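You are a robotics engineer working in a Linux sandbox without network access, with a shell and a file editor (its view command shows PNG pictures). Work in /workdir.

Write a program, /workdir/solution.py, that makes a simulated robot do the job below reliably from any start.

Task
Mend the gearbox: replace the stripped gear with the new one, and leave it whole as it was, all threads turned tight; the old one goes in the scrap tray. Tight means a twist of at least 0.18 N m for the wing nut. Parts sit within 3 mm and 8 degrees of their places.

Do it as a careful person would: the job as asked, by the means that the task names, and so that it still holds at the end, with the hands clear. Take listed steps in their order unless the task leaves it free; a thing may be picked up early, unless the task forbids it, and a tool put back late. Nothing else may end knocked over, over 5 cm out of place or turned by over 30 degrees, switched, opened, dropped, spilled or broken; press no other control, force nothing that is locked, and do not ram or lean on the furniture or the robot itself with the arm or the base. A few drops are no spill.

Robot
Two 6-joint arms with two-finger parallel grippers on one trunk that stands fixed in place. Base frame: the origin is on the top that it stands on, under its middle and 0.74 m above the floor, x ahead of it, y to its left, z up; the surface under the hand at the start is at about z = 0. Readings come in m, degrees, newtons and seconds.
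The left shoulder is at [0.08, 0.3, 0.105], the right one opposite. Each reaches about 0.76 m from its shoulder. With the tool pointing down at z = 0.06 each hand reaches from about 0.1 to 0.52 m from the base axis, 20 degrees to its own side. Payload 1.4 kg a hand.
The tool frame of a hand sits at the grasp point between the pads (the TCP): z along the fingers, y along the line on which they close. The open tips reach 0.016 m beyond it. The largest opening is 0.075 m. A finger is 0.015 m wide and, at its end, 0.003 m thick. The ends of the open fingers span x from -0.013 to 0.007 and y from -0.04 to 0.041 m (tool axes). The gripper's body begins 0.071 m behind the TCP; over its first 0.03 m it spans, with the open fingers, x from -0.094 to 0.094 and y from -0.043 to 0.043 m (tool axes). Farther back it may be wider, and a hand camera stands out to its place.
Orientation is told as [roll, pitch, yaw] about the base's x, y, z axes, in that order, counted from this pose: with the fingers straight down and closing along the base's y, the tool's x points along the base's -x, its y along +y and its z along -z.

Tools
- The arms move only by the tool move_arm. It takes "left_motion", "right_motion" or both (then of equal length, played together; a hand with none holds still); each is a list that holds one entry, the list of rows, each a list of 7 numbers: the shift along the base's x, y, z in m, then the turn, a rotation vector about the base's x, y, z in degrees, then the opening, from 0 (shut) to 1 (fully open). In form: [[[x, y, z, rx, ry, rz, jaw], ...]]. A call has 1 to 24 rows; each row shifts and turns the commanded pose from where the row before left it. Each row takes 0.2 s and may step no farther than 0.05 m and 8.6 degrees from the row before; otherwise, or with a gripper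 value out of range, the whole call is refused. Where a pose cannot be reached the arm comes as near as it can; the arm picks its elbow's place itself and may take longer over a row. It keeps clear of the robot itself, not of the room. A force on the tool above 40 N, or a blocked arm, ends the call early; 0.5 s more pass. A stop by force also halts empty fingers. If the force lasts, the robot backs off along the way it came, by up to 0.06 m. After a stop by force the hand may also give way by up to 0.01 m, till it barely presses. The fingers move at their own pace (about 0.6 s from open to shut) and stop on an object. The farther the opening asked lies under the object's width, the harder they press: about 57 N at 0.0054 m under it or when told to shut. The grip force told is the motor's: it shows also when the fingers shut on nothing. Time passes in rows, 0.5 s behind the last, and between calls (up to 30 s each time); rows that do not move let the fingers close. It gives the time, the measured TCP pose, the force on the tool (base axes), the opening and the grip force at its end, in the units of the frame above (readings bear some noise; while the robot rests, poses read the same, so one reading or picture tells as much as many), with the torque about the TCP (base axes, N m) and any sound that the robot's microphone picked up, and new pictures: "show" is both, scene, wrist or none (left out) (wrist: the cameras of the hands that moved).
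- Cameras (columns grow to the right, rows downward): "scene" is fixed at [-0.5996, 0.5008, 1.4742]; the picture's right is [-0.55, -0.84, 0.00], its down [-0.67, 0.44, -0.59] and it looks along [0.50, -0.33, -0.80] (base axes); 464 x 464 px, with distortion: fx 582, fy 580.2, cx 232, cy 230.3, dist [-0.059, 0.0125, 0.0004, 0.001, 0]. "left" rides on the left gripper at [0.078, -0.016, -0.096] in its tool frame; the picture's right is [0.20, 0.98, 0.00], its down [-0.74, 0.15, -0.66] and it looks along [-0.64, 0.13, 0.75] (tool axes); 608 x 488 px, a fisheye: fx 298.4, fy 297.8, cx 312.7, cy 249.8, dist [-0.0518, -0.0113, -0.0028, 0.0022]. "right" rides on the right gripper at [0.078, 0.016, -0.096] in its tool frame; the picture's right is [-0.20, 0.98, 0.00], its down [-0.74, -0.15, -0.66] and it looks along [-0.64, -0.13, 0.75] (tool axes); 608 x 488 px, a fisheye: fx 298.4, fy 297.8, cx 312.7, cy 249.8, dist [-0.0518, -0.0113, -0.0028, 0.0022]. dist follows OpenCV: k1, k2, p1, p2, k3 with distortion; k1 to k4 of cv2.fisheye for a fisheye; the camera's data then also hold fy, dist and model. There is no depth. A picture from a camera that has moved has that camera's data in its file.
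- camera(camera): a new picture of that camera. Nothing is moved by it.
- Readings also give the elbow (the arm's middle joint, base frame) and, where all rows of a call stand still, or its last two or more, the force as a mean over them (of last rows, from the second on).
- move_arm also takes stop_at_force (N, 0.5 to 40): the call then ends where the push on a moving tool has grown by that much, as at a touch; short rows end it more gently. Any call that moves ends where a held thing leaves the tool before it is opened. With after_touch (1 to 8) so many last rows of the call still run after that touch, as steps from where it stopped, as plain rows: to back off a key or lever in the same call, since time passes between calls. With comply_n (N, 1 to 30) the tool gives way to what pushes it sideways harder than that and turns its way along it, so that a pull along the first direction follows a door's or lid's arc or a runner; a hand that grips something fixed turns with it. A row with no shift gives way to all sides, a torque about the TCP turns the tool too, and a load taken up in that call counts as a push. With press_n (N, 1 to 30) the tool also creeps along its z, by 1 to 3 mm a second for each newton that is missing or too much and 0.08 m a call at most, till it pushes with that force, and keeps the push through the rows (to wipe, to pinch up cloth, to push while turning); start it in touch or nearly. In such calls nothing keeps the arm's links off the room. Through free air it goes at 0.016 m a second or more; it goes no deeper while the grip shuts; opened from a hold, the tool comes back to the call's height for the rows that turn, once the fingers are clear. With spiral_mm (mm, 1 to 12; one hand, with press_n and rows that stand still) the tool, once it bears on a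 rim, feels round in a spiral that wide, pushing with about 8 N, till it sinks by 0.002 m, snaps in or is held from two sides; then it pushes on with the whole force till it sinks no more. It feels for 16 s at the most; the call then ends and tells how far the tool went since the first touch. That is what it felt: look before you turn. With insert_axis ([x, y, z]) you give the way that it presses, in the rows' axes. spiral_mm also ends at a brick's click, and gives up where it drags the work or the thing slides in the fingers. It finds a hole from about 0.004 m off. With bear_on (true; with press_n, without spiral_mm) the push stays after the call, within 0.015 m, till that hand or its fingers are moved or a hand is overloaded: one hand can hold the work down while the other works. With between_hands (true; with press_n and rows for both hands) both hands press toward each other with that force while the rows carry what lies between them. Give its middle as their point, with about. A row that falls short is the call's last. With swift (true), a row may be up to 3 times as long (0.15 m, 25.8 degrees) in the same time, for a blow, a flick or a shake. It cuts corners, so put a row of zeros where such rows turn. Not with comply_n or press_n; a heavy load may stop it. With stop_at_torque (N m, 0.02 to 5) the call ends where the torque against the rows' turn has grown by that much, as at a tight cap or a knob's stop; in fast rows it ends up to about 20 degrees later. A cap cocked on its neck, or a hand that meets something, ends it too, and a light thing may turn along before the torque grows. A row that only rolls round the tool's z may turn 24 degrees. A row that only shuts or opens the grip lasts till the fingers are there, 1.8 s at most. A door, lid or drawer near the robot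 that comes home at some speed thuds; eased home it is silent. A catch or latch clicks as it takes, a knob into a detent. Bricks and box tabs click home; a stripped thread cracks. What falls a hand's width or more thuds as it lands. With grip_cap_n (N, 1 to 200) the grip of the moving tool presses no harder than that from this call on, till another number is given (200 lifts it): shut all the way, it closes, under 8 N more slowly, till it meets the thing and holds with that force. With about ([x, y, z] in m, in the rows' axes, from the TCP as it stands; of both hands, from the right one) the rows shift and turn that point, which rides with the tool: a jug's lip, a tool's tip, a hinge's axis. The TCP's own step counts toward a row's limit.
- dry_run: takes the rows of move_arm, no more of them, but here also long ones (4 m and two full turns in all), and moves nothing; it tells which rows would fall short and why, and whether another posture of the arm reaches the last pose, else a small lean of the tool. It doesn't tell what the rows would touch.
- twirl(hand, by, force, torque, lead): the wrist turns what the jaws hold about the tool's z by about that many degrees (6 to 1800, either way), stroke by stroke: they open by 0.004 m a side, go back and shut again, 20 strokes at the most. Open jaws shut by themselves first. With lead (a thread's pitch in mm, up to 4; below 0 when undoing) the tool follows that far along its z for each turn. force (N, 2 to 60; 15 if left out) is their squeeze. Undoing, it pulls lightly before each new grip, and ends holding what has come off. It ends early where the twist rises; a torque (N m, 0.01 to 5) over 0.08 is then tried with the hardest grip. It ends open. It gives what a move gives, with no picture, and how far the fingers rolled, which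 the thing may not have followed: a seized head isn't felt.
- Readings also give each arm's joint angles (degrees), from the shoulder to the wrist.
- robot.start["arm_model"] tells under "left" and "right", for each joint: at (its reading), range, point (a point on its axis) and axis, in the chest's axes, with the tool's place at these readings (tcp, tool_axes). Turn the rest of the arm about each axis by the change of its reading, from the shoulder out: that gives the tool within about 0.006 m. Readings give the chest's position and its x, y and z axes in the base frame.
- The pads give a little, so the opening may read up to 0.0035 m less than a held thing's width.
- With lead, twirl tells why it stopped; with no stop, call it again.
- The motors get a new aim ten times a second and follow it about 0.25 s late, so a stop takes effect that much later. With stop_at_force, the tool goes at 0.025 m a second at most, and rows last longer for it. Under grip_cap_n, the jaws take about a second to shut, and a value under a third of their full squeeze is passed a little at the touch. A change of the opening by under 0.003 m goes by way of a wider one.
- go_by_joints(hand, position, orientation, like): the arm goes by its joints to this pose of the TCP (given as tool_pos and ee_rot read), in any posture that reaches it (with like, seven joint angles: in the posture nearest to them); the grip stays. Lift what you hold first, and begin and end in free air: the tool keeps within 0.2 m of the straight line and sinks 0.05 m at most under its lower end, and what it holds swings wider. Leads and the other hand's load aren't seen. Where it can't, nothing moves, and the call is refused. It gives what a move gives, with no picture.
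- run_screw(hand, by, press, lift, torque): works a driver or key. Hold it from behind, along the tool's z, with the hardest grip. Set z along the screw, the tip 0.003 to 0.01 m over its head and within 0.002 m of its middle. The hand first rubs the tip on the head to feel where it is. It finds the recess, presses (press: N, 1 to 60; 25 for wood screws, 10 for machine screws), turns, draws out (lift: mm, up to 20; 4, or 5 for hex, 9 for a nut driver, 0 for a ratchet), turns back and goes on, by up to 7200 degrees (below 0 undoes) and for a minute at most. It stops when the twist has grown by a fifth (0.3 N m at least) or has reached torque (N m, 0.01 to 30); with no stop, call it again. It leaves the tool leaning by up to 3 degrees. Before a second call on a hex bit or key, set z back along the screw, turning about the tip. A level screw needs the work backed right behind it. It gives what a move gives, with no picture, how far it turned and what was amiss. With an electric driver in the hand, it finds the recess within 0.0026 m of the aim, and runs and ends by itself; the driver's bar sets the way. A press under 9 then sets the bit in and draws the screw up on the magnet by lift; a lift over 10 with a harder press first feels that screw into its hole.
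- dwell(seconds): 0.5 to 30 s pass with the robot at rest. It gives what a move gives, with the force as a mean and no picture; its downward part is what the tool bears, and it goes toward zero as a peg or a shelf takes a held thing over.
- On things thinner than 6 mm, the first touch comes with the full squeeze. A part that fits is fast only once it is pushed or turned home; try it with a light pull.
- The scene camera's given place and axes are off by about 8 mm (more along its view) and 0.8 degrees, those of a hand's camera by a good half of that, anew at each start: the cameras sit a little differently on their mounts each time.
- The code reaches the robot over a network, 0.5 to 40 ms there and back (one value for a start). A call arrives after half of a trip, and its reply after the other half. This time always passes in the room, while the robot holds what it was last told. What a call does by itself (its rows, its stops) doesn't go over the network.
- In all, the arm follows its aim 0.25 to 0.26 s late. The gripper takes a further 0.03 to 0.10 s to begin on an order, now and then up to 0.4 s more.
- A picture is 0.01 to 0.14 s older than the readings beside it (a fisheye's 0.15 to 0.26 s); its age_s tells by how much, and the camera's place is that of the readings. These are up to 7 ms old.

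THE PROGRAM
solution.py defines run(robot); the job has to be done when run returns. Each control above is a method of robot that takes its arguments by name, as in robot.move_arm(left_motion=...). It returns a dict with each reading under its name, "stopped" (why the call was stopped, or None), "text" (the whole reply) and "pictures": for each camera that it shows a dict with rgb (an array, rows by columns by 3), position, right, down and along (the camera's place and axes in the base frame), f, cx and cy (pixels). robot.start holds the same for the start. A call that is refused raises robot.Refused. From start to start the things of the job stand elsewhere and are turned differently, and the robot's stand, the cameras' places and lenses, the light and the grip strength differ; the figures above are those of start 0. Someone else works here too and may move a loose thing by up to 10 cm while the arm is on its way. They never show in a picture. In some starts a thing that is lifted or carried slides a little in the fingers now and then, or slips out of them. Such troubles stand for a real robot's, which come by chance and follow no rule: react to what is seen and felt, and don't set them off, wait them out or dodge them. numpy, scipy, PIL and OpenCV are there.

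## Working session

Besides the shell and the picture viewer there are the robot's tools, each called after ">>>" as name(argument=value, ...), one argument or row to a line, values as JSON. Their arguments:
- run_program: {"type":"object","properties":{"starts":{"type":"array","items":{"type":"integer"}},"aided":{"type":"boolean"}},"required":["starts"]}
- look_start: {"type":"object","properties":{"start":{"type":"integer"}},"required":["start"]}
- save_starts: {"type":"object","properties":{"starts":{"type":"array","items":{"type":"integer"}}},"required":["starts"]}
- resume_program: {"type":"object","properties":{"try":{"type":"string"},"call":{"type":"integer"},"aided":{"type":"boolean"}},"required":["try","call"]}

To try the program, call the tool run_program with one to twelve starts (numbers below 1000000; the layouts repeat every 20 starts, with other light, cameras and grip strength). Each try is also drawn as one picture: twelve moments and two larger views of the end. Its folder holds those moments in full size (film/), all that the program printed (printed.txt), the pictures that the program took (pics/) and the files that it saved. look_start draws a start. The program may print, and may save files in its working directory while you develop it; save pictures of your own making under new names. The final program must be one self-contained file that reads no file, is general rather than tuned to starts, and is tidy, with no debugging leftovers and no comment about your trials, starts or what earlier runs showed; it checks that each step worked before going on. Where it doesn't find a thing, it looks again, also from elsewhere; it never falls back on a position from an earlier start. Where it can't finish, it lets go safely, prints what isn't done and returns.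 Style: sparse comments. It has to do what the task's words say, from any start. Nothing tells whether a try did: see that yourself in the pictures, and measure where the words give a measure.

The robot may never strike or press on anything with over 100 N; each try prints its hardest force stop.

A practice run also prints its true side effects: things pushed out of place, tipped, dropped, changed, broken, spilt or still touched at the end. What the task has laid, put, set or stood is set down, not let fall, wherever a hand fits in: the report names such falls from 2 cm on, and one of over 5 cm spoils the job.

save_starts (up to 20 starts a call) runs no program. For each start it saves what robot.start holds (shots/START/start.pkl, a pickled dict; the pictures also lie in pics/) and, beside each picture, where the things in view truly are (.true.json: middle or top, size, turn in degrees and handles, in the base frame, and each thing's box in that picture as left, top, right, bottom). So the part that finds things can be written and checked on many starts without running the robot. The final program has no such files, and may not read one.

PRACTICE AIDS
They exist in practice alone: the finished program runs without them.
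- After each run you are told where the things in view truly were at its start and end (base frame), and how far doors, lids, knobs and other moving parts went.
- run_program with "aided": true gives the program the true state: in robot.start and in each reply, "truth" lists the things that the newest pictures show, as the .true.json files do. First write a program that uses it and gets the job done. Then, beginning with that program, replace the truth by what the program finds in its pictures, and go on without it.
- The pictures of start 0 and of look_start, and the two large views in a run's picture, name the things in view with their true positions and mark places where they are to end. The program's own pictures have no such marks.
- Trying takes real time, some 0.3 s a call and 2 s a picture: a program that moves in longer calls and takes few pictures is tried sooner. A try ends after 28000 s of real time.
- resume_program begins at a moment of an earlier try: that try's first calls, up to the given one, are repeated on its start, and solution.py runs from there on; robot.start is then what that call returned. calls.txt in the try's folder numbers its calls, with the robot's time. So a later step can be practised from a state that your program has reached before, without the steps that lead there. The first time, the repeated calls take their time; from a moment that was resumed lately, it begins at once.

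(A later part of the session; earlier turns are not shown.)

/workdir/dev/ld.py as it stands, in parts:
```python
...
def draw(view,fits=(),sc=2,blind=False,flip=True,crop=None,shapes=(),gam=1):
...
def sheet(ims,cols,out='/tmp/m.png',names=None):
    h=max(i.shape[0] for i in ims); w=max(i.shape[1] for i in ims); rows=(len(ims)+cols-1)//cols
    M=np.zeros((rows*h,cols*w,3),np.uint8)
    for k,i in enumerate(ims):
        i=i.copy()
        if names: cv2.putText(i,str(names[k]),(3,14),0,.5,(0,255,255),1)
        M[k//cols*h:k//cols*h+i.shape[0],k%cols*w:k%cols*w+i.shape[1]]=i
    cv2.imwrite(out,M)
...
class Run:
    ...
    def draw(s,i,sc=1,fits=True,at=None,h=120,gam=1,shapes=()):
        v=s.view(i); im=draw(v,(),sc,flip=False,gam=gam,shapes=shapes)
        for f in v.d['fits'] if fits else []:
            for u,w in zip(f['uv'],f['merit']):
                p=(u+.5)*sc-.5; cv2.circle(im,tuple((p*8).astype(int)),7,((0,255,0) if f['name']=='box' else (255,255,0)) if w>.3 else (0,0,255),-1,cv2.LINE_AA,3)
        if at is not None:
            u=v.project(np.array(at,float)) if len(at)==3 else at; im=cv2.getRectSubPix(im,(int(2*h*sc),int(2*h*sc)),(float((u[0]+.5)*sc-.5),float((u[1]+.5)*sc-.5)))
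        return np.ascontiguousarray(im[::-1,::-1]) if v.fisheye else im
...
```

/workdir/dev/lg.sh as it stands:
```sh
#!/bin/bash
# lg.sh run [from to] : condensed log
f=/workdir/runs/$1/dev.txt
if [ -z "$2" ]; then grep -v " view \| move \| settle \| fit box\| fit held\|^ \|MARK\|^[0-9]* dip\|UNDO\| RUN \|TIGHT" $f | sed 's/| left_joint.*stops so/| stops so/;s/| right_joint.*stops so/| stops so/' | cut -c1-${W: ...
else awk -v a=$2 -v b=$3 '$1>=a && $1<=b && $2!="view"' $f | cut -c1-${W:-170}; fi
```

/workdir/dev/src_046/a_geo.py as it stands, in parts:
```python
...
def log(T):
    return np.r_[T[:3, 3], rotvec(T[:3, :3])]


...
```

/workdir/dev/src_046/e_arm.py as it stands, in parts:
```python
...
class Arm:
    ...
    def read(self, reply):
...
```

>>> run_program(
  starts=[0,1,3,4,5,6,7,8],
)

```text
start 0: the program ran to its end; ended at 348 s after 184 calls; force stops 0; side effects: none; picture: runs/049_start0/film.png
truly, at the start (base frame, m): new gear middle [0.27, 0.321, 0.018], turned 151.0 degrees; gearbox cover middle [0.31, 0.05, 0.072], turned -90.0 degrees; wing nut middle [0.31, 0.123, 0.073], turned -90.0 degrees; wing nut middle [0.31, -0.023, 0.073], turned -90.0 degrees; spline cap middle [0.31, 0.05, 0.108], turned -90.0 degrees; scrap tray top [0.32, -0.27, 0.004], turned -90.0 degrees; scrap tray middle [0.32, -0.27, 0.015], turned -90.0 degrees; leaflet middle [0.599, 0.079, 0.133], turned -70.0 degrees; parts bin middle [0.665, -0.48, 0.063], turned -88.0 degrees
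truly, at the end (base frame, m): new gear middle [0.27, 0.321, 0.018], turned 151.0 degrees; gearbox cover middle [0.31, 0.05, 0.072], turned -90.0 degrees; wing nut middle [0.017, 0.522, 0.007], turned 127.0 degrees; wing nut middle [0.31, -0.023, 0.073], turned -90.0 degrees; spline cap middle [0.31, 0.05, 0.108], turned -90.0 degrees; scrap tray top [0.32, -0.27, 0.004], turned -90.0 degrees; scrap tray middle [0.32, -0.27, 0.015], turned -90.0 degrees; parts bin middle [0.665, -0.48, 0.063], turned -88.0 degrees; leaflet middle [0.599, 0.079, 0.133], turned -70.0 degrees
FAIL the fingers do not get hold of the first wing nut

start 1: the program ran to its end; ended at 643 s after 283 calls; force stops 0; side effects: none; picture: runs/049_start1/film.png
truly, at the start (base frame, m): new gear middle [0.367, 0.334, 0.018], turned 166.0 degrees; gearbox cover middle [0.31, 0.1, 0.072], turned -90.0 degrees; wing nut middle [0.31, 0.173, 0.073], turned -90.0 degrees; wing nut middle [0.31, 0.027, 0.073], turned -90.0 degrees; spline cap middle [0.31, 0.1, 0.108], turned -90.0 degrees; scrap tray top [0.32, -0.22, 0.004], turned -90.0 degrees; scrap tray middle [0.32, -0.22, 0.015], turned -90.0 degrees; leaflet middle [0.651, 0.2, 0.133], turned -82.0 degrees; parts bin middle [0.665, -0.43, 0.063], turned -88.0 degrees
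truly, at the end (base frame, m): new gear middle [0.367, 0.334, 0.018], turned 166.0 degrees; gearbox cover middle [0.31, 0.1, 0.072], turned -90.0 degrees; wing nut middle [0.158, 0.059, 0.007], turned -28.0 degrees; wing nut middle [0.31, 0.027, 0.073], turned -90.0 degrees; spline cap middle [0.31, 0.1, 0.108], turned -90.0 degrees; scrap tray top [0.32, -0.22, 0.004], turned -90.0 degrees; scrap tray middle [0.32, -0.22, 0.015], turned -90.0 degrees; parts bin middle [0.665, -0.43, 0.063], turned -88.0 degrees; leaflet middle [0.651, 0.2, 0.133], turned -82.0 degrees
FAIL the first wing nut is out of reach

start 3: the program ran to its end; ended at 332 s after 152 calls; force stops 0; side effects: none; picture: runs/049_start3/film.png
truly, at the start (base frame, m): new gear middle [0.197, 0.381, 0.018], turned 158.0 degrees; gearbox cover middle [0.36, 0.1, 0.072], turned -90.0 degrees; wing nut middle [0.36, 0.173, 0.073], turned -90.0 degrees; wing nut middle [0.36, 0.027, 0.073], turned -90.0 degrees; spline cap middle [0.36, 0.1, 0.108], turned -90.0 degrees; scrap tray top [0.37, -0.22, 0.004], turned -90.0 degrees; scrap tray middle [0.37, -0.22, 0.015], turned -90.0 degrees; parts bin middle [0.715, -0.43, 0.063], turned -88.0 degrees; leaflet middle [0.668, -0.025, 0.133], turned -94.0 degrees
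truly, at the end (base frame, m): new gear middle [0.197, 0.381, 0.018], turned 158.0 degrees; gearbox cover middle [0.36, 0.1, 0.072], turned -90.0 degrees; wing nut middle [0.31, 0.254, 0.007], turned 125.0 degrees; wing nut middle [0.36, 0.027, 0.073], turned -90.0 degrees; spline cap middle [0.36, 0.1, 0.108], turned -90.0 degrees; scrap tray top [0.37, -0.22, 0.004], turned -90.0 degrees; scrap tray middle [0.37, -0.22, 0.015], turned -90.0 degrees
FAIL the first wing nut is out of reach

start 4: the program ran to its end; ended at 864 s after 467 calls; force stops 0; side effects: none; picture: runs/049_start4/film.png
truly, at the start (base frame, m): new gear middle [0.166, 0.222, 0.018], turned 91.0 degrees; gearbox cover middle [0.31, -0.05, 0.072], turned -90.0 degrees; wing nut middle [0.31, 0.023, 0.073], turned -90.0 degrees; wing nut middle [0.31, -0.123, 0.073], turned -90.0 degrees; spline cap middle [0.31, -0.05, 0.108], turned -90.0 degrees; scrap tray top [0.32, -0.37, 0.004], turned -90.0 degrees; scrap tray middle [0.32, -0.37, 0.015], turned -90.0 degrees; leaflet middle [0.564, -0.121, 0.133], turned -86.0 degrees; parts bin middle [0.665, -0.58, 0.063], turned -88.0 degrees
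truly, at the end (base frame, m): new gear middle [0.166, 0.222, 0.018], turned 91.0 degrees; gearbox cover middle [0.31, -0.05, 0.072], turned -90.0 degrees; wing nut middle [0.292, 0.139, 0.01], turned 139.0 degrees; wing nut middle [0.31, -0.123, 0.073], turned -90.0 degrees; spline cap middle [0.31, -0.05, 0.108], turned -90.0 degrees; scrap tray top [0.32, -0.37, 0.004], turned -90.0 degrees; scrap tray middle [0.32, -0.37, 0.015], turned -90.0 degrees; leaflet middle [0.564, -0.121, 0.133], turned -86.0 degrees; parts bin middle [0.665, -0.58, 0.063], turned -88.0 degrees
DONE

start 5: the program ran to its end; ended at 360 s after 231 calls; force stops 0; side effects: none; picture: runs/049_start5/film.png
truly, at the start (base frame, m): new gear middle [0.248, 0.303, 0.018], turned -165.0 degrees; gearbox cover middle [0.26, 0.1, 0.072], turned -90.0 degrees; wing nut middle [0.26, 0.173, 0.073], turned -90.0 degrees; wing nut middle [0.26, 0.027, 0.073], turned -90.0 degrees; spline cap middle [0.26, 0.1, 0.108], turned -90.0 degrees; scrap tray top [0.27, -0.22, 0.004], turned -90.0 degrees; scrap tray middle [0.27, -0.22, 0.015], turned -90.0 degrees; leaflet middle [0.57, 0.202, 0.133], turned -85.0 degrees; parts bin middle [0.615, -0.43, 0.063], turned -88.0 degrees
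truly, at the end (base frame, m): new gear middle [0.297, 0.29, 0.018], turned -164.0 degrees; gearbox cover middle [0.26, 0.1, 0.072], turned -90.0 degrees; wing nut middle [0.15, 0.03, 0.007], turned 169.0 degrees; wing nut middle [0.26, 0.027, 0.073], turned -90.0 degrees; spline cap middle [0.26, 0.1, 0.108], turned -90.0 degrees; scrap tray top [0.27, -0.22, 0.004], turned -90.0 degrees; scrap tray middle [0.27, -0.22, 0.015], turned -90.0 degrees; parts bin middle [0.615, -0.43, 0.063], turned -88.0 degrees
FAIL the left hand is held up on its way
While clearing the left hand: the left hand is held up on its way.

start 6: the program ran to its end; ended at 358 s after 182 calls; force stops 0; side effects: none; picture: runs/049_start6/film.png
truly, at the start (base frame, m): new gear middle [0.265, 0.279, 0.018], turned -6.0 degrees; gearbox cover middle [0.26, 0.0, 0.072], turned -90.0 degrees; wing nut middle [0.26, 0.073, 0.073], turned -90.0 degrees; wing nut middle [0.26, -0.073, 0.073], turned -90.0 degrees; spline cap middle [0.26, 0.0, 0.108], turned -90.0 degrees; scrap tray top [0.27, -0.32, 0.004], turned -90.0 degrees; scrap tray middle [0.27, -0.32, 0.015], turned -90.0 degrees; leaflet middle [0.554, -0.058, 0.133], turned -87.0 degrees; parts bin middle [0.615, -0.53, 0.063], turned -88.0 degrees
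truly, at the end (base frame, m): new gear middle [0.265, 0.279, 0.018], turned -6.0 degrees; gearbox cover middle [0.26, 0.0, 0.072], turned -90.0 degrees; wing nut middle [-0.033, 0.595, 0.007], turned -68.0 degrees; wing nut middle [0.26, -0.073, 0.073], turned -90.0 degrees; spline cap middle [0.26, 0.0, 0.108], turned -90.0 degrees; scrap tray top [0.27, -0.32, 0.004], turned -90.0 degrees; scrap tray middle [0.27, -0.32, 0.015], turned -90.0 degrees; parts bin middle [0.615, -0.53, 0.063], turned -88.0 degrees; leaflet middle [0.554, -0.058, 0.133], turned -87.0 degrees
FAIL the fingers do not get hold of the first wing nut

start 7: the program ran to its end; ended at 318 s after 167 calls; force stops 0; side effects: none; picture: runs/049_start7/film.png
truly, at the start (base frame, m): new gear middle [0.305, 0.205, 0.018], turned -171.0 degrees; gearbox cover middle [0.31, 0.0, 0.072], turned -90.0 degrees; wing nut middle [0.31, 0.073, 0.073], turned -90.0 degrees; wing nut middle [0.31, -0.073, 0.073], turned -90.0 degrees; spline cap middle [0.31, 0.0, 0.108], turned -90.0 degrees; scrap tray top [0.32, -0.32, 0.004], turned -90.0 degrees; scrap tray middle [0.32, -0.32, 0.015], turned -90.0 degrees; leaflet middle [0.596, -0.135, 0.133], turned -83.0 degrees; parts bin middle [0.665, -0.53, 0.063], turned -88.0 degrees
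truly, at the end (base frame, m): new gear middle [0.305, 0.205, 0.018], turned -171.0 degrees; gearbox cover middle [0.31, 0.0, 0.072], turned -90.0 degrees; wing nut middle [0.026, 0.577, 0.007], turned 124.0 degrees; wing nut middle [0.31, -0.073, 0.073], turned -90.0 degrees; spline cap middle [0.31, 0.0, 0.108], turned -90.0 degrees; scrap tray top [0.32, -0.32, 0.004], turned -90.0 degrees; scrap tray middle [0.32, -0.32, 0.015], turned -90.0 degrees; leaflet middle [0.596, -0.135, 0.133], turned -83.0 degrees; parts bin middle [0.665, -0.53, 0.063], turned -88.0 degrees
FAIL the fingers do not get hold of the first wing nut

start 8: the program ran to its end; ended at 397 s after 176 calls; force stops 0; side effects: none; picture: runs/049_start8/film.png
truly, at the start (base frame, m): new gear middle [0.437, 0.369, 0.018], turned 110.0 degrees; gearbox cover middle [0.36, 0.1, 0.072], turned -90.0 degrees; wing nut middle [0.36, 0.173, 0.073], turned -90.0 degrees; wing nut middle [0.36, 0.027, 0.073], turned -90.0 degrees; spline cap middle [0.36, 0.1, 0.108], turned -90.0 degrees; scrap tray top [0.37, -0.22, 0.004], turned -90.0 degrees; scrap tray middle [0.37, -0.22, 0.015], turned -90.0 degrees; leaflet middle [0.685, 0.073, 0.133], turned -84.0 degrees; parts bin middle [0.715, -0.43, 0.063], turned -88.0 degrees
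truly, at the end (base frame, m): new gear middle [0.437, 0.369, 0.018], turned 110.0 degrees; gearbox cover middle [0.36, 0.1, 0.072], turned -90.0 degrees; wing nut middle [0.323, 0.268, 0.007], turned 19.0 degrees; wing nut middle [0.36, 0.027, 0.073], turned -90.0 degrees; spline cap middle [0.36, 0.1, 0.108], turned -91.0 degrees; scrap tray top [0.37, -0.22, 0.004], turned -90.0 degrees; scrap tray middle [0.37, -0.22, 0.015], turned -90.0 degrees
FAIL the first wing nut is out of reach
```

```bash
cd /workdir; cat > dev/tp.sh <<'E'
for d in runs/$1_start*; do echo == $d; W=110 dev/lg.sh ${d#runs/} | sed -n '/WINGS/,$p' | grep "fit \|RIGHT\|HELD\|LOST\|LAID\|WINGS\|GOT\|ELSE\|SHORT\|FAIL\|Error" | awk '{ if ($2=="fit") printf "%s:%s%s ", $1, ($3=="tipped"?"T":($3=="shaft"?"S":"u")), ($3=="first"?$6:$7); else printf "[%s] ", substr($0,1,50); if ($2=="GOT") print ""}'; echo; done
E
chmod +x dev/tp.sh; dev/tp.sh 049
```

```text
== runs/049_start0
[111 WINGS True 0.0364 -38] [119 LAID [-0.2805  0.4814  0.    ] 216 36 0.012] 121:u0.24 121:T0.3 121:u0.38 121:T0.49 123:u0.24 123:T0.34 123:u0.35 123:T0.48 125:u0.27 125:T0.35 125:u0.38 125:T0.37 127:u0.27 127:T0.34 127:u0.44 127:T0.4 130:u0.31 130:T0.36 132:u0.38 132:T0.36 135:u0.26 135:T0.36 137:u0.4 137:T0.45 140:u0.32 140:T0.31 142:u0.3 142:T0.44 142:u0.36 142:T0.45 144:u0.38 144:T0.38 147:u0.29 147:T0.36 149:u0.34 149:T0.43 149:u0.34 149:T0.52 [150 RIGHT True 38 -86] 152:u0.31 152:T0.36 154:u0.33 154:T0.46 [155 RIGHT True 38 -64] 157:u0.32 157:T0.39 159:u0.31 159:T0.46 [160 RIGHT True 38 -63] 162:u0.3 162:T0.4 164:u0.32 164:T0.45 [165 RIGHT True 38 -64] 167:u0.3 167:T0.42 171:u0.33 171:T0.42 [173 SHORT time_s: 333.0 | left_tool_pos: [0.0535, ] [174 SHORT time_s: 333.7 | left_tool_pos: [0.06, 0.] [175 SHORT time_s: 335.0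 | left_tool_pos: [0.0603, ] [177 FAIL the fingers do not get hold of the first ] 
== runs/049_start1
[108 WINGS True 0.0364 -38] [115 LAID [-0.2952  0.4844  0.    ] 285 30 0.014] 117:u0.2 117:T0.26 117:u0.37 117:T0.58 [118 RIGHT True 38 20] 120:u0.31 120:T0.53 124:u0.32 124:T0.56 132:u0.37 132:T0.56 [133 RIGHT True 38 38] 135:u0.29 135:T0.39 137:u0.38 137:T0.59 [138 RIGHT True 38 37] 140:u0.3 140:T0.44 144:u0.32 144:T0.46 [150 HELD 0.0353] 159:u0.65 161:u0.63 164:u0.62 168:u0.54 168:T0.36 [173 HELD 0.2] [173 GOT] 
182:u0.66 186:u0.73 188:u0.7 [194 WINGS True 0.0364 -38] [202 LAID [-0.0621  0.1412  0.    ] 191 30 0.025] 204:u0.37 204:T0.54 [205 RIGHT False 15 -58] 207:u0.36 207:T0.42 211:u0.39 211:T0.62 [217 HELD 0.0146] [219 SHORT time_s: 375.0 | left_tool_pos: [0.1791, ] [219 LOST first wing nut [-0.1274  0.0224  0.04  ] ] 223:S0.25 223:u0.33 223:T0.64 225:u0.09 225:T0.15 225:u0.38 225:T0.41 227:u0.08 227:T0.14 227:u0.42 227:T0.49 229:u0.06 229:T0.12 229:u0.44 229:T0.51 232:u0.36 232:T0.34 234:u0.33 234:T0.42 234:u0.5 234:T0.42 [234 ELSEWHERE the first wing nut is out of reach] 237:u0.62 237:u0.54 237:T0.45 239:u0.0 239:T0.18 239:u0.33 239:T0.45 241:u0.0 241:T0.0 241:u0.34 241:T0.37 243:u0.0 243:T0.0 243:u0.38 243:T0.39 245:u0.0 245:T0.42 245:u0.34 245:T0.46 247:u0.0 247:T0.0 247:u0.37 247:T0.38 249:u0.0 249:T0.0 249:u0.36 249:T0.34 251:u0.0 251:T0.0 251:u0.31 251:T0.37 253:u0.0 253:T0.0 253:u0.13 253:T0.2 255:u0.0 255:T0.0 255:u0.32 255:T0.3 257:u0.0 257:T0.0 257:u0.22 257:T0.3 [257 ELSEWHERE the first wing nut is not to be seen] 259:u0.41 259:T0.22 [259 ELSEWHERE the first wing nut is out of reach] 263:u0.25 263:T0.0 263:u0.63 265:u0.0 265:T0.0 265:u0.33 265:T0.46 267:u0.0 267:T0.0 267:u0.35 267:T0.4 269:u0.0 269:T0.0 269:u0.35 269:T0.38 271:u0.0 271:T0.95 271:u0.36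 271:T0.49 [271 ELSEWHERE the first wing nut is out of reach] 275:u0.35 275:T0.39 275:u0.41 275:T0.45 277:u0.44 277:T0.5 [277 ELSEWHERE the first wing nut is out of reach] [277 FAIL the first wing nut is out of reach Traceb] 
== runs/049_start3
[108 WINGS True 0.0364 -38] [115 LAID [-0.0358  0.1668  0.    ] 215 29 0.014] 117:u0.16 117:T0.34 117:u0.39 117:T0.39 119:u0.18 119:T0.38 119:u0.63 [119 ELSEWHERE the first wing nut is out of reach] 122:u0.4 122:T0.27 122:u0.42 122:T0.37 124:u0.0 124:T0.0 124:u0.38 124:T0.42 126:u0.0 126:T0.0 126:u0.39 126:T0.44 128:u0.0 128:T0.34 128:u0.41 128:T0.44 130:u0.0 130:T0.0 130:u0.52 130:T0.48 [130 ELSEWHERE the first wing nut is out of reach] 133:u0.5 133:T0.41 [133 ELSEWHERE the first wing nut is out of reach] 136:u0.35 136:T0.28 136:u0.39 136:T0.4 138:u0.25 138:T0.28 138:u0.42 138:T0.42 140:u0.5 140:T0.45 [140 ELSEWHERE the first wing nut is out of reach] 143:u0.5 143:T0.42 [143 ELSEWHERE the first wing nut is out of reach] 146:u0.38 146:T0.26 [146 ELSEWHERE the first wing nut is out of reach] [146 FAIL the first wing nut is out of reach Traceb] 
== runs/049_start4
[114 WINGS True 0.0365 -38] [122 LAID [0.013  0.2293 0.    ] 107 29 0.014] 124:u0.32 124:T0.57 [125 RIGHT True 38 -59] 127:u0.29 127:T0.6 131:u0.39 131:T0.55 139:u0.32 139:T0.41 [140 RIGHT True 30 67] 142:u0.27 142:T0.6 144:u0.31 144:T0.57 [145 RIGHT True 30 86] 147:u0.35 147:T0.56 151:u0.28 151:T0.56 [157 HELD 0.0355] 166:u0.61 168:u0.65 171:u0.64 175:u0.56 [180 HELD 0.2] [180 GOT] 
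188:u0.7 191:u0.62 193:u0.56 [199 WINGS True 0.0364 -38] [206 LAID [-0.1108 -0.0358  0.    ] 107 30 0.025] 208:u0.06 208:T0.18 208:u0.42 208:T0.56 [209 RIGHT True 38 -17] 211:u0.28 211:T0.59 215:u0.34 215:T0.55 223:u0.13 223:T0.19 223:u0.39 223:T0.6 [224 RIGHT True 0 -54] 226:u0.37 226:T0.6 230:u0.3 230:T0.62 [236 HELD 0.0359] 245:u0.32 245:T0.64 247:u0.29 247:T0.65 [248 RIGHT True 38 70] 250:u0.24 250:T0.57 254:u0.27 254:T0.69 [260 HELD 0.0355] 268:u0.52 268:T0.28 270:u0.71 273:u0.64 277:u0.55 277:T0.36 [280 HELD 0.2] [280 GOT] 
288:u0.71 291:u0.62 293:u0.59 [299 WINGS True 0.0365 -38] [307 LAID [-0.0045  0.239   0.    ] 238 30 0.014] 309:u0.29 309:T0.39 309:u0.44 309:T0.38 312:u0.33 312:T0.3 314:u0.34 314:T0.36 314:u0.46 314:T0.43 [314 ELSEWHERE the first wing nut is out of reach] 318:u0.41 318:T0.24 [318 ELSEWHERE the first wing nut is out of reach] 321:u0.37 321:T0.19 321:u0.31 321:T0.47 323:u0.35 323:T0.22 323:u0.38 323:T0.41 325:u0.34 325:T0.31 325:u0.4 325:T0.41 327:u0.34 327:T0.25 327:u0.39 327:T0.38 329:u0.43 329:T0.28 [329 ELSEWHERE the first wing nut is out of reach] 332:u0.27 332:T0.21 332:u0.32 332:T0.37 334:u0.33 334:T0.22 334:u0.35 334:T0.54 [335 RIGHT False 8 24] 337:u0.35 337:T0.43 341:u0.31 341:T0.44 [347 HELD 0.0215] [349 SHORT time_s: 663.2 | right_tool_pos: [0.2252,] [349 LOST first wing nut [-0.0732  0.107   0.0362] ] 353:S0.12 353:u0.32 353:T0.49 355:u0.38 355:T0.46 [356 RIGHT True 30 -9] 359:u0.32 359:T0.4 361:u0.36 361:T0.49 [362 RIGHT True 30 -7] 365:u0.39 365:T0.42 367:u0.34 367:T0.45 [368 RIGHT True 30 -4] 371:u0.36 371:T0.43 375:u0.31 375:T0.37 378:u0.41 378:T0.5 [379 RIGHT True 30 -5] 382:u0.37 382:T0.45 386:u0.33 386:T0.43 [389 SHORT time_s: 741.4 | right_tool_pos: [0.2657,] 395:u0.35 395:T0.53 [396 RIGHT True 38 -23] 399:u0.26 399:T0.61 403:u0.26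 403:T0.65 [409 HELD 0.0355] 418:u0.67 420:u0.58 423:u0.64 427:u0.48 427:T0.42 [431 HELD 0.4] 439:u0.6 442:u0.62 445:u0.69 449:u0.54 449:T0.39 [455 HELD 0.3] [455 GOT] 
463:u0.72 
== runs/049_start5
[130 WINGS True 0.0363 -38] [138 LAID [0.0405 0.2969 0.    ] 188 30 0.014] 140:u0.2 140:T0.62 [141 RIGHT True 15 -10] 143:u0.3 143:T0.56 147:u0.29 147:T0.59 [153 HELD 0.0359] 161:u0.55 161:T0.31 163:u0.62 166:u0.54 166:T0.29 170:u0.52 170:T0.38 [175 HELD 0.3] [175 GOT] 
183:u0.67 187:u0.69 189:u0.64 [195 WINGS True 0.0363 -38] [203 LAID [-0.1108 -0.0928  0.    ] 106 29 0.015] 205:u0.24 205:T0.27 205:u0.37 205:T0.54 [206 RIGHT True 38 -11] 208:u0.36 208:T0.44 [210 SHORT time_s: 342.9 | left_tool_pos: [0.1396, ] 212:u0.36 212:T0.46 [213 SHORT time_s: 345.7 | left_tool_pos: [0.1374, ] [214 SHORT time_s: 346.5 | left_tool_pos: [0.1373, ] [215 SHORT time_s: 347.2 | left_tool_pos: [0.1373, ] [218 SHORT time_s: 350.3 | left_tool_pos: [0.136, 0] [219 SHORT time_s: 351.5 | left_tool_pos: [0.1354, ] [221 SHORT time_s: 353.1 | left_tool_pos: [0.1353, ] [221 FAIL the left hand is held up on its way Trace] [228 SHORT time_s: 358.3 | left_tool_pos: [0.1354, ] [230 SHORT time_s: 359.8 | left_tool_pos: [0.1355, ] 
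== runs/049_start6
[112 WINGS True 0.0364 -38] [120 LAID [-0.307   0.5859  0.    ] 18 35 0.012] 122:u0.26 122:T0.36 122:u0.36 122:T0.4 124:u0.24 124:T0.41 124:u0.39 124:T0.41 126:u0.37 126:T0.42 129:u0.29 129:T0.38 131:u0.3 131:T0.46 131:u0.35 131:T0.46 133:u0.36 133:T0.39 136:u0.27 136:T0.41 138:u0.29 138:T0.38 138:u0.35 138:T0.4 140:u0.36 140:T0.45 140:u0.43 140:T0.46 142:u0.38 142:T0.43 145:u0.3 145:T0.37 147:u0.32 147:T0.45 147:u0.36 147:T0.45 149:u0.34 149:T0.42 149:u0.42 149:T0.4 151:u0.38 151:T0.42 154:u0.3 154:T0.37 156:u0.34 156:T0.45 156:u0.36 156:T0.45 158:u0.34 158:T0.45 158:u0.47 158:T0.45 161:u0.32 161:T0.43 163:u0.4 163:T0.41 166:u0.21 166:T0.34 168:u0.43 168:T0.39 171:u0.31 171:T0.43 173:u0.42 173:T0.4 176:u0.31 176:T0.4 [176 FAIL the fingers do not get hold of the first ] 
== runs/049_start7
[111 WINGS True 0.0363 -38] [118 LAID [-0.273   0.5932  0.    ] 216 30 0.014] 120:u0.18 120:T0.3 120:u0.41 120:T0.42 122:u0.24 122:T0.31 122:u0.4 122:T0.5 [123 RIGHT True 30 -79] 125:u0.34 125:T0.36 127:u0.4 127:T0.52 [128 RIGHT True 30 -80] 130:u0.31 130:T0.35 132:u0.41 132:T0.47 [133 RIGHT True 30 -79] 135:u0.33 135:T0.32 137:u0.39 137:T0.5 [138 RIGHT True 30 -79] 140:u0.36 140:T0.34 142:u0.38 142:T0.49 [143 RIGHT True 38 100] 145:u0.14 145:T0.26 147:u0.39 147:T0.51 [148 RIGHT True 30 -79] 150:u0.34 150:T0.35 152:u0.4 152:T0.47 [153 RIGHT True 30 -76] 155:u0.3 155:T0.34 157:u0.39 157:T0.49 [158 RIGHT True 38 98] 160:u0.12 160:T0.22 [160 FAIL the fingers do not get hold of the first ] 
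== runs/049_start8
[109 WINGS True 0.0364 -38] [117 LAID [-0.0316  0.1508  0.    ] 112 30 0.014] 119:u0.33 119:T0.38 119:u0.35 119:T0.38 121:u0.39 121:T0.41 124:u0.27 124:T0.32 126:u0.35 126:T0.4 126:u0.42 126:T0.4 128:u0.41 128:T0.41 131:u0.36 131:T0.34 133:u0.32 133:T0.4 133:u0.32 133:T0.4 135:u0.35 135:T0.41 135:u0.32 135:T0.42 137:u0.36 137:T0.42 137:u0.34 137:T0.56 [138 RIGHT True 38 -66] 140:u0.32 140:T0.39 142:u0.32 142:T0.43 [143 RIGHT True 38 -53] 145:u0.35 145:T0.45 147:u0.32 147:T0.4 147:u0.46 147:T0.4 [147 ELSEWHERE the first wing nut is out of reach] 150:u0.22 150:T0.21 150:u0.35 150:T0.34 152:u0.0 152:T0.0 152:u0.41 152:T0.41 154:u0.0 154:T0.0 154:u0.4 154:T0.49 [154 ELSEWHERE the first wing nut is out of reach] 157:u0.31 157:T0.42 [157 ELSEWHERE the first wing nut is out of reach] 160:u0.31 160:T0.26 160:u0.35 160:T0.45 162:u0.26 162:T0.28 162:u0.37 162:T0.38 164:u0.46 164:T0.46 [164 ELSEWHERE the first wing nut is out of reach] 167:u0.43 167:T0.36 [167 ELSEWHERE the first wing nut is out of reach] 170:u0.44 170:T0.27 [170 ELSEWHERE the first wing nut is out of reach] [170 FAIL the first wing nut is out of reach Traceb] 
```

```bash
cd /workdir; grep -h "SHORT" runs/049_start[05]/dev.txt | sed 's/| left_joint.*stops so/| stops so/' | cut -c1-260 | head -8; grep -h -A6 "^210 SHORT" runs/049_start5/dev.txt | cut -c1-700; grep -h -A6 "^173 SHORT" runs/049_start0/dev.txt | cut -c1-700
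cat > /tmp/a.py <<'E'
exec(open('dev/ld.py').read())
ims=[];nm=[]
for s,p,ns in ((0,(-.293,.472),(121,123,130,152,171)),(6,(-.293,.595),(122,129,131,140)),(7,(-.284,.577),(120,122,125,145)),(3,(-.05,.154),(117,119)),(8,(-.037,.168),(119,137,140))):
    R=Run(f'049_start{s}')
    for i,d in enumerate(R.views):
        if d['n'] in ns and d['side']=='left':
            ims.append(R.draw(i,sc=3,fits=False,at=(*p,.007),h=42)); nm.append(f"{s} {i} n{d['n']}")
sheet(ims,6,names=nm)
E
python /tmp/a.py
```

```text
173 SHORT time_s: 333.0 | left_tool_pos: [0.0535, 0.4984, 0.1547] | left_ee_rot: [-66.6, -56.8, 155.1] | left_force: [0.3, 2.9, -2.3] | left_moment: [0.05, 0.01, 0.09] | left_width: 0.056 | left_grasp_force: 0.0 | left_joint angles: [-132.2, -79.5, 0.0, 160.5,
174 SHORT time_s: 333.7 | left_tool_pos: [0.06, 0.4922, 0.1438] | left_ee_rot: [-63.0, -55.4, 150.2] | left_force: [0.2, 3.7, -2.1] | left_moment: [0.02, 0.06, 0.08] | left_width: 0.056 | left_grasp_force: 0.1 | left_joint angles: [-132.4, -79.6, 0.0, 160.5, 3
175 SHORT time_s: 335.0 | left_tool_pos: [0.0603, 0.492, 0.1455] | left_ee_rot: [-63.0, -55.6, 150.2] | left_force: [0.9, 1.4, -3.1] | left_moment: [0.06, 0.02, 0.07] | left_width: 0.0 | left_grasp_force: 43.8 | left_joint angles: [-132.3, -79.6, 0.0, 160.1, 3
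210 SHORT time_s: 342.9 | left_tool_pos: [0.1396, 0.0507, 0.0136] | left_ee_rot: [-3.8, -35.5, -76.3] | left_force: [0.5, 1.5, 6.6] | left_moment: [0.01, 0.17, -0.1] | left_width: 0.0559 | left_grasp_force: 0.1 | left_joint angles: [68.0, -17.8, 0.0, 150.3, 12
213 SHORT time_s: 345.7 | left_tool_pos: [0.1374, 0.0538, 0.0141] | left_ee_rot: [-5.9, -37.1, -72.5] | left_force: [0.7, -2.3, 1.1] | left_moment: [0.08, -0.08, 0.02] | left_width: 0.0559 | left_grasp_force: 0.1 | left_joint angles: [67.5, -20.3, 0.0, 152.6, 
214 SHORT time_s: 346.5 | left_tool_pos: [0.1373, 0.0536, 0.0142] | left_ee_rot: [-6.2, -37.1, -72.0] | left_force: [0.4, -2.6, 1.7] | left_moment: [0.09, -0.02, 0.03] | left_width: 0.0559 | left_grasp_force: 0.2 | left_joint angles: [67.5, -20.3, 0.0, 152.6, 
215 SHORT time_s: 347.2 | left_tool_pos: [0.1373, 0.0536, 0.0142] | left_ee_rot: [-6.2, -37.1, -72.0] | left_force: [1.2, -2.0, 1.5] | left_moment: [0.08, -0.02, -0.01] | left_width: 0.0559 | left_grasp_force: 0.3 | left_joint angles: [67.5, -20.3, 0.0, 152.6,
218 SHORT time_s: 350.3 | left_tool_pos: [0.136, 0.0535, 0.0147] | left_ee_rot: [-6.6, -37.8, -71.4] | left_force: [1.3, -2.5, 0.0] | left_moment: [0.04, -0.05, -0.01] | left_width: 0.0562 | left_grasp_force: 0.0 | left_joint angles: [67.6, -21.0, 0.0, 153.3, 
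210 SHORT time_s: 342.9 | left_tool_pos: [0.1396, 0.0507, 0.0136] | left_ee_rot: [-3.8, -35.5, -76.3] | left_force: [0.5, 1.5, 6.6] | left_moment: [0.01, 0.17, -0.1] | left_width: 0.0559 | left_grasp_force: 0.1 | left_joint angles: [68.0, -17.8, 0.0, 150.3, 12.6, 81.4, -6.8] | left hand out of reach, approached as far as the arm can: row 1 (row 1: the arm would meet the robot's body; short by 0.008 m and 1.0 degrees) | left joints allow a turn about the tool's z of: [120.0, 0.0]
210 move 4 [ 0.21  1.55  1.56 -3.24  0.37  0.31] [ 0.5 -1.4 -8.7 -0.3 -0.2  0.2] [0.5, 1.5, 6.6] 
211 TOUCH -2.0 [0.8, 0.1, 6.4]
212 view 48 left
212 fit box 0.27 161 [-0.1  -0.12 -0.48  0.03  0.01  0.01]
212 fit first wing nut 0.36 157 [-115.84  -74.43   -1.39   -0.02    0.09 -167.95]
212 fit tipped first wing nut 0.46 127 [-119.39  -75.79   -1.8    10.8    -9.53  -88.05]
173 SHORT time_s: 333.0 | left_tool_pos: [0.0535, 0.4984, 0.1547] | left_ee_rot: [-66.6, -56.8, 155.1] | left_force: [0.3, 2.9, -2.3] | left_moment: [0.05, 0.01, 0.09] | left_width: 0.056 | left_grasp_force: 0.0 | left_joint angles: [-132.2, -79.5, 0.0, 160.5, 27.2, 44.3, 17.8] | left hand out of reach, approached as far as the arm can: row 3 (row 3: the arm would meet the robot's body; short by 0.007 m and 2.0 degrees) | left joints allow a turn about the tool's z of: [0.0, -50.0]
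173 settle [ -28.9   19.8 -129.9  -45.7   17.    28.1]
174 SHORT time_s: 333.7 | left_tool_pos: [0.06, 0.4922, 0.1438] | left_ee_rot: [-63.0, -55.4, 150.2] | left_force: [0.2, 3.7, -2.1] | left_moment: [0.02, 0.06, 0.08] | left_width: 0.056 | left_grasp_force: 0.1 | left_joint angles: [-132.4, -79.6, 0.0, 160.5, 31.4, 42.8, 14.8] | left hand out of reach, approached as far as the arm can: row 1 (row 1: the arm would meet the robot's body; short by 0.01 m and 8.0 degrees) | left joints allow a turn about the tool's z of: [0.0, -50.0]
175 SHORT time_s: 335.0 | left_tool_pos: [0.0603, 0.492, 0.1455] | left_ee_rot: [-63.0, -55.6, 150.2] | left_force: [0.9, 1.4, -3.1] | left_moment: [0.06, 0.02, 0.07] | left_width: 0.0 | left_grasp_force: 43.8 | left_joint angles: [-132.3, -79.6, 0.0, 160.1, 31.6, 42.8, 14.8] | left hand out of reach, approached as far as the arm can: row 2 (row 2: the arm would meet the robot's body; short by 0.003 m and 1.0 degrees) | left joints allow a turn about the tool's z of: [0.0, -50.0]
177 move 5 [ 0.17 -0.21  1.34  0.33  0.01  0.01] [ 1.5 -0.6 -9.6 -1.2 -1.  -0.2] [1.8, 0.7, -3.8] 
177 FAIL the fingers do not get hold of the first wing nut Traceback (most recent call last):
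  File "solution.py", line 1985, in main
```

View /tmp/m.png

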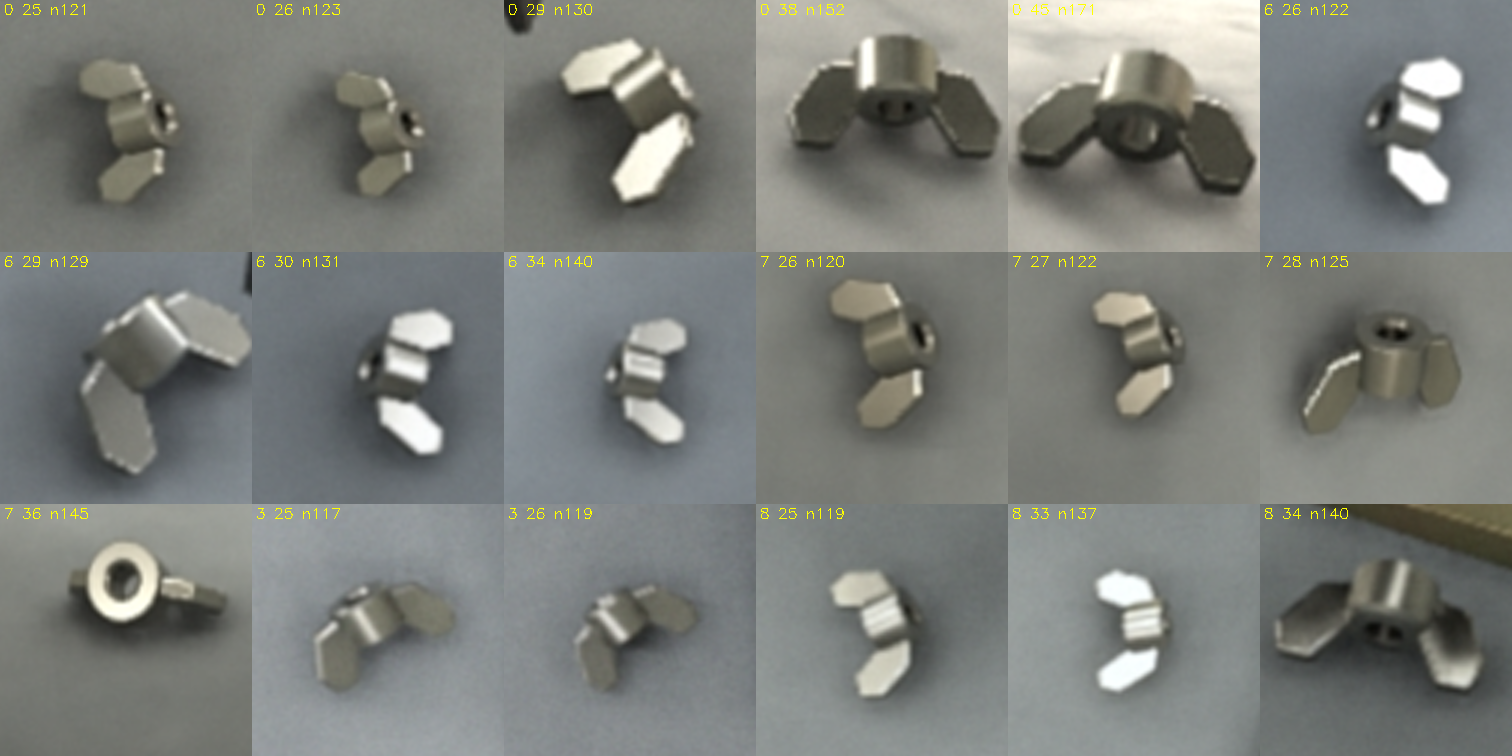

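```bash
cd /workdir; cat > /tmp/a.py <<'E'
exec(open('dev/ld.py').read())
R=Run('049_start1'); print(type(R.log[0]), str(R.log[128])[:300])
E
python /tmp/a.py; W=150 dev/lg.sh 049_start1 120 132 | grep -v settle;  W=150 dev/lg.sh 049_start4 127 139| grep -v settle; W=150 dev/lg.sh 049_start4 211 223| grep -v settle; W=120 dev/lg.sh 049_start3 117 133 | grep "fit f"; sed -n 125,131p runs/049_start1/calls.txt | cut -c1-200
```

```text
<class 'tuple'> ('move_arm', {'left_motion': [[[0.0, 0.0, 0.0, 0.0, 0.0, 0.0, 0.0], [0.0017450358765087048, 0.00644937915230448, 0.0024889015666930137, 1.5475379080881704, -0.6124823418695997, -0.16649671154995926, 0.0]]]}, {'stopped': None, 'text': "time_s: 226.0\nleft_tool_pos: [0.0352, 0.5704, 0.0218]\nleft_ee_r
120 fit box 0.0 0 [-0. -0.  0.  0.  0.  0.]
120 fit first wing nut 0.31 173 [-299.4   463.76    1.47    0.18   -0.13  168.68]
120 fit tipped first wing nut 0.53 179 [-311.41  462.31   -0.35   14.46   -6.63  -60.69]
121 move 4 [-0.31  0.03  0.52 -1.49  0.21 -0.13] [-2.8  2.7 -0.3  1.   0.3  0.4] [2.1, -6.4, 10.8] 
122 move 3 [-0.21  1.45  1.77 -4.07  0.56  0.01] [-3.1  3.4 -9.2  1.1  0.5  0.7] [5.2, -8.7, 25.4] 
123 TOUCH -6.6 [2.9, -4.9, 8.0]
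124 fit box 0.0 0 [ 0. -0.  0.  0.  0.  0.]
124 fit first wing nut 0.32 156 [-295.09  475.53    1.06   -0.07    0.26 -163.03]
124 fit tipped first wing nut 0.56 178 [-314.98  460.4    -5.4    16.31  -10.7   -67.85]
130 move 5 [ 0.06 -0.11 -0.41  0.24 -0.14  0.03] [ 0.9  1.3  2.7  0.3 -0.2 -0.1] [1.3, 0.3, -3.5] 
131 move 7 [ 0.15 -0.63  0.53 -0.65 -0.23 -0.01] [ 1.7  0.7  0.7  0.9 -0.2 -0.2] [1.5, -4.9, -2.2] 
132 fit box 0.0 0 [0. 0. 0. 0. 0. 0.]
132 fit first wing nut 0.37 179 [-287.78  478.12    1.03   -0.08   -0.03  177.63]
132 fit tipped first wing nut 0.56 188 [-284.57  470.32    1.45    1.23   -0.64  -45.6 ]
127 fit box 0.5 388 [ 0.65 -0.71  0.41  0.    0.08  0.1 ]
127 fit first wing nut 0.29 172 [  16.83  242.89    2.4    -0.     -0.14 -167.24]
127 fit tipped first wing nut 0.6 176 [ 39.27 253.12  -3.46  12.49  15.39  97.27]
128 move 4 [ 0.21  0.44 -0.    0.13 -0.18  0.14] [-1.9 -1.7 -1.8 -0.1  0.7 -0.2] [0.5, 1.8, 2.8] 
129 move 4 [ 0.26  1.19  1.09 -2.29 -0.16 -0.46] [ 1.  -2.1 -8.9 -0.1 -0.4 -0.8] [-2.3, 5.9, 13.5] 
130 TOUCH -2.3 [0.9, 0.4, 1.7]
131 fit box 0.36 275 [-0.33 -0.51 -1.99  0.33  0.11 -0.09]
131 fit first wing nut 0.39 156 [  14.09  243.8     0.71   -0.06   -0.   -168.03]
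131 fit tipped first wing nut 0.55 178 [ 39.56 253.28  -4.82  13.37  15.54  93.25]
137 move 5 [ 0.    0.06 -0.    0.03  0.02 -0.05] [-0.1  0.  -0.3  0.   0.1 -0. ] [0.2, 0.7, -1.7] 
138 move 14 [-0.04 -0.23  1.93 -1.49 -0.24  0.21] [-1.7  0.  -7.5 -0.2  0.2  0.3] [-0.3, -0.4, 2.2] 
139 fit box 0.69 703 [-1.04 -0.13  0.99 -0.03  0.09 -0.16]
139 fit first wing nut 0.32 179 [ 24.71 247.47   0.12   0.03   0.05  40.21]
139 fit tipped first wing nut 0.41 152 [ 43.45 231.21  -2.83  11.91   5.73  42.67]
211 fit box 0.4 440 [-1.52  3.32 -0.54 -0.04  0.01  0.11]
211 fit first wing nut 0.28 167 [-115.86  -15.45   -1.92   -0.07   -0.1  -164.05]
211 fit tipped first wing nut 0.59 182 [-139.77  -13.28   -2.85  -12.76  -13.66   95.81]
212 move 4 [ 0.31  0.18  0.35 -1.03  0.44  0.35] [-1.  -2.3 -1.3 -0.4 -0.3  0.1] [1.1, 0.8, 2.5] 
213 move 4 [ 0.28  1.13  1.31 -3.23  0.31  0.38] [-0.4 -3.6 -8.5 -0.9 -0.4  0.1] [-0.4, 4.3, 14.1] 
214 TOUCH -1.9 [-1.4, 2.7, 0.2]
215 fit box 0.41 195 [ 0.61  1.01 -0.73 -0.19  0.09  0.09]
215 fit first wing nut 0.34 152 [-113.53  -27.53   -0.14    0.16    0.12  167.33]
215 fit tipped first wing nut 0.55 179 [-140.46  -13.46   -4.    -11.5   -12.71   88.19]
221 move 5 [ 0.03 -0.49  0.15  0.51 -0.05  0.09] [-1.6  2.2  1.3  0.2  0.2 -0. ] [-0.5, 0.7, -3.0] 
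222 move 10 [ 0.15 -0.19  0.17  0.13  0.55  0.23] [-0.3  1.3  0.6  0.3 -0.5  0.1] [-2.5, 7.3, -3.0] 
223 fit box 0.69 658 [ 0.59  0.95 -0.1   0.16 -0.08  0.08]
223 fit first wing nut 0.13 194 [-100.47  -14.59    0.96   -0.03    0.05 -138.19]
223 fit tipped first wing nut 0.19 181 [-105.11  -48.61    0.36   -2.84   -4.83  120.36]
223 fit first wing nut 0.39 178 [-74.45 102.24  10.92   0.14   0.07 129.01]
223 fit tipped first wing nut 0.6 179 [-132.75  -60.45   -1.39   -9.6    -3.57   51.96]
117 fit first wing nut 0.16 186 [-30.89 150.86  -0.01   0.    -0.04 108.6 ]
117 fit first wing nut 0.39 166 [ 95.07 103.41  11.16  -0.05  -0.03  44.14]
119 fit first wing nut 0.18 179 [ -36.85  131.55   -0.36    0.05   -0.04 -175.53]
119 fit first wing nut 0.63 50 [  0.71  77.72  10.94  -0.01   0.03 111.12]
122 fit first wing nut 0.4 19 [-10.09  77.03  10.68   0.01   0.01   4.56]
122 fit first wing nut 0.42 105 [-14.82 -66.46  12.33  -0.04   0.02 156.01]
124 fit first wing nut 0.0 0 [12.69 76.68 10.6   0.   -0.   90.  ]
124 fit first wing nut 0.38 175 [ -84.91 -193.85   11.38   -0.     -0.     67.89]
126 fit first wing nut 0.0 0 [ 2.69 80.68 10.6  -0.    0.   25.  ]
126 fit first wing nut 0.39 177 [ -77.77 -190.39    9.68   -0.12   -0.11   49.29]
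128 fit first wing nut 0.0 0 [ 9.69 75.68 10.6   0.   -0.   95.  ]
128 fit first wing nut 0.41 181 [ -81.82 -196.55   11.62   -0.04    0.03   70.62]
130 fit first wing nut 0.0 0 [-6.31 86.68 10.6   0.   -0.   90.  ]
130 fit first wing nut 0.52 176 [ -58.63 -330.38   -0.81    0.19    0.03  162.52]
133 fit first wing nut 0.5 164 [ -59.93 -326.65   -0.06    0.01    0.04    2.66]
125 222.1 s move_arm
126 223.3 s move_arm
127 224.4 s move_arm
128 226.0 s move_arm
129 227.1 s move_arm
130 229.3 s move_arm
131 232.4 s move_arm
```

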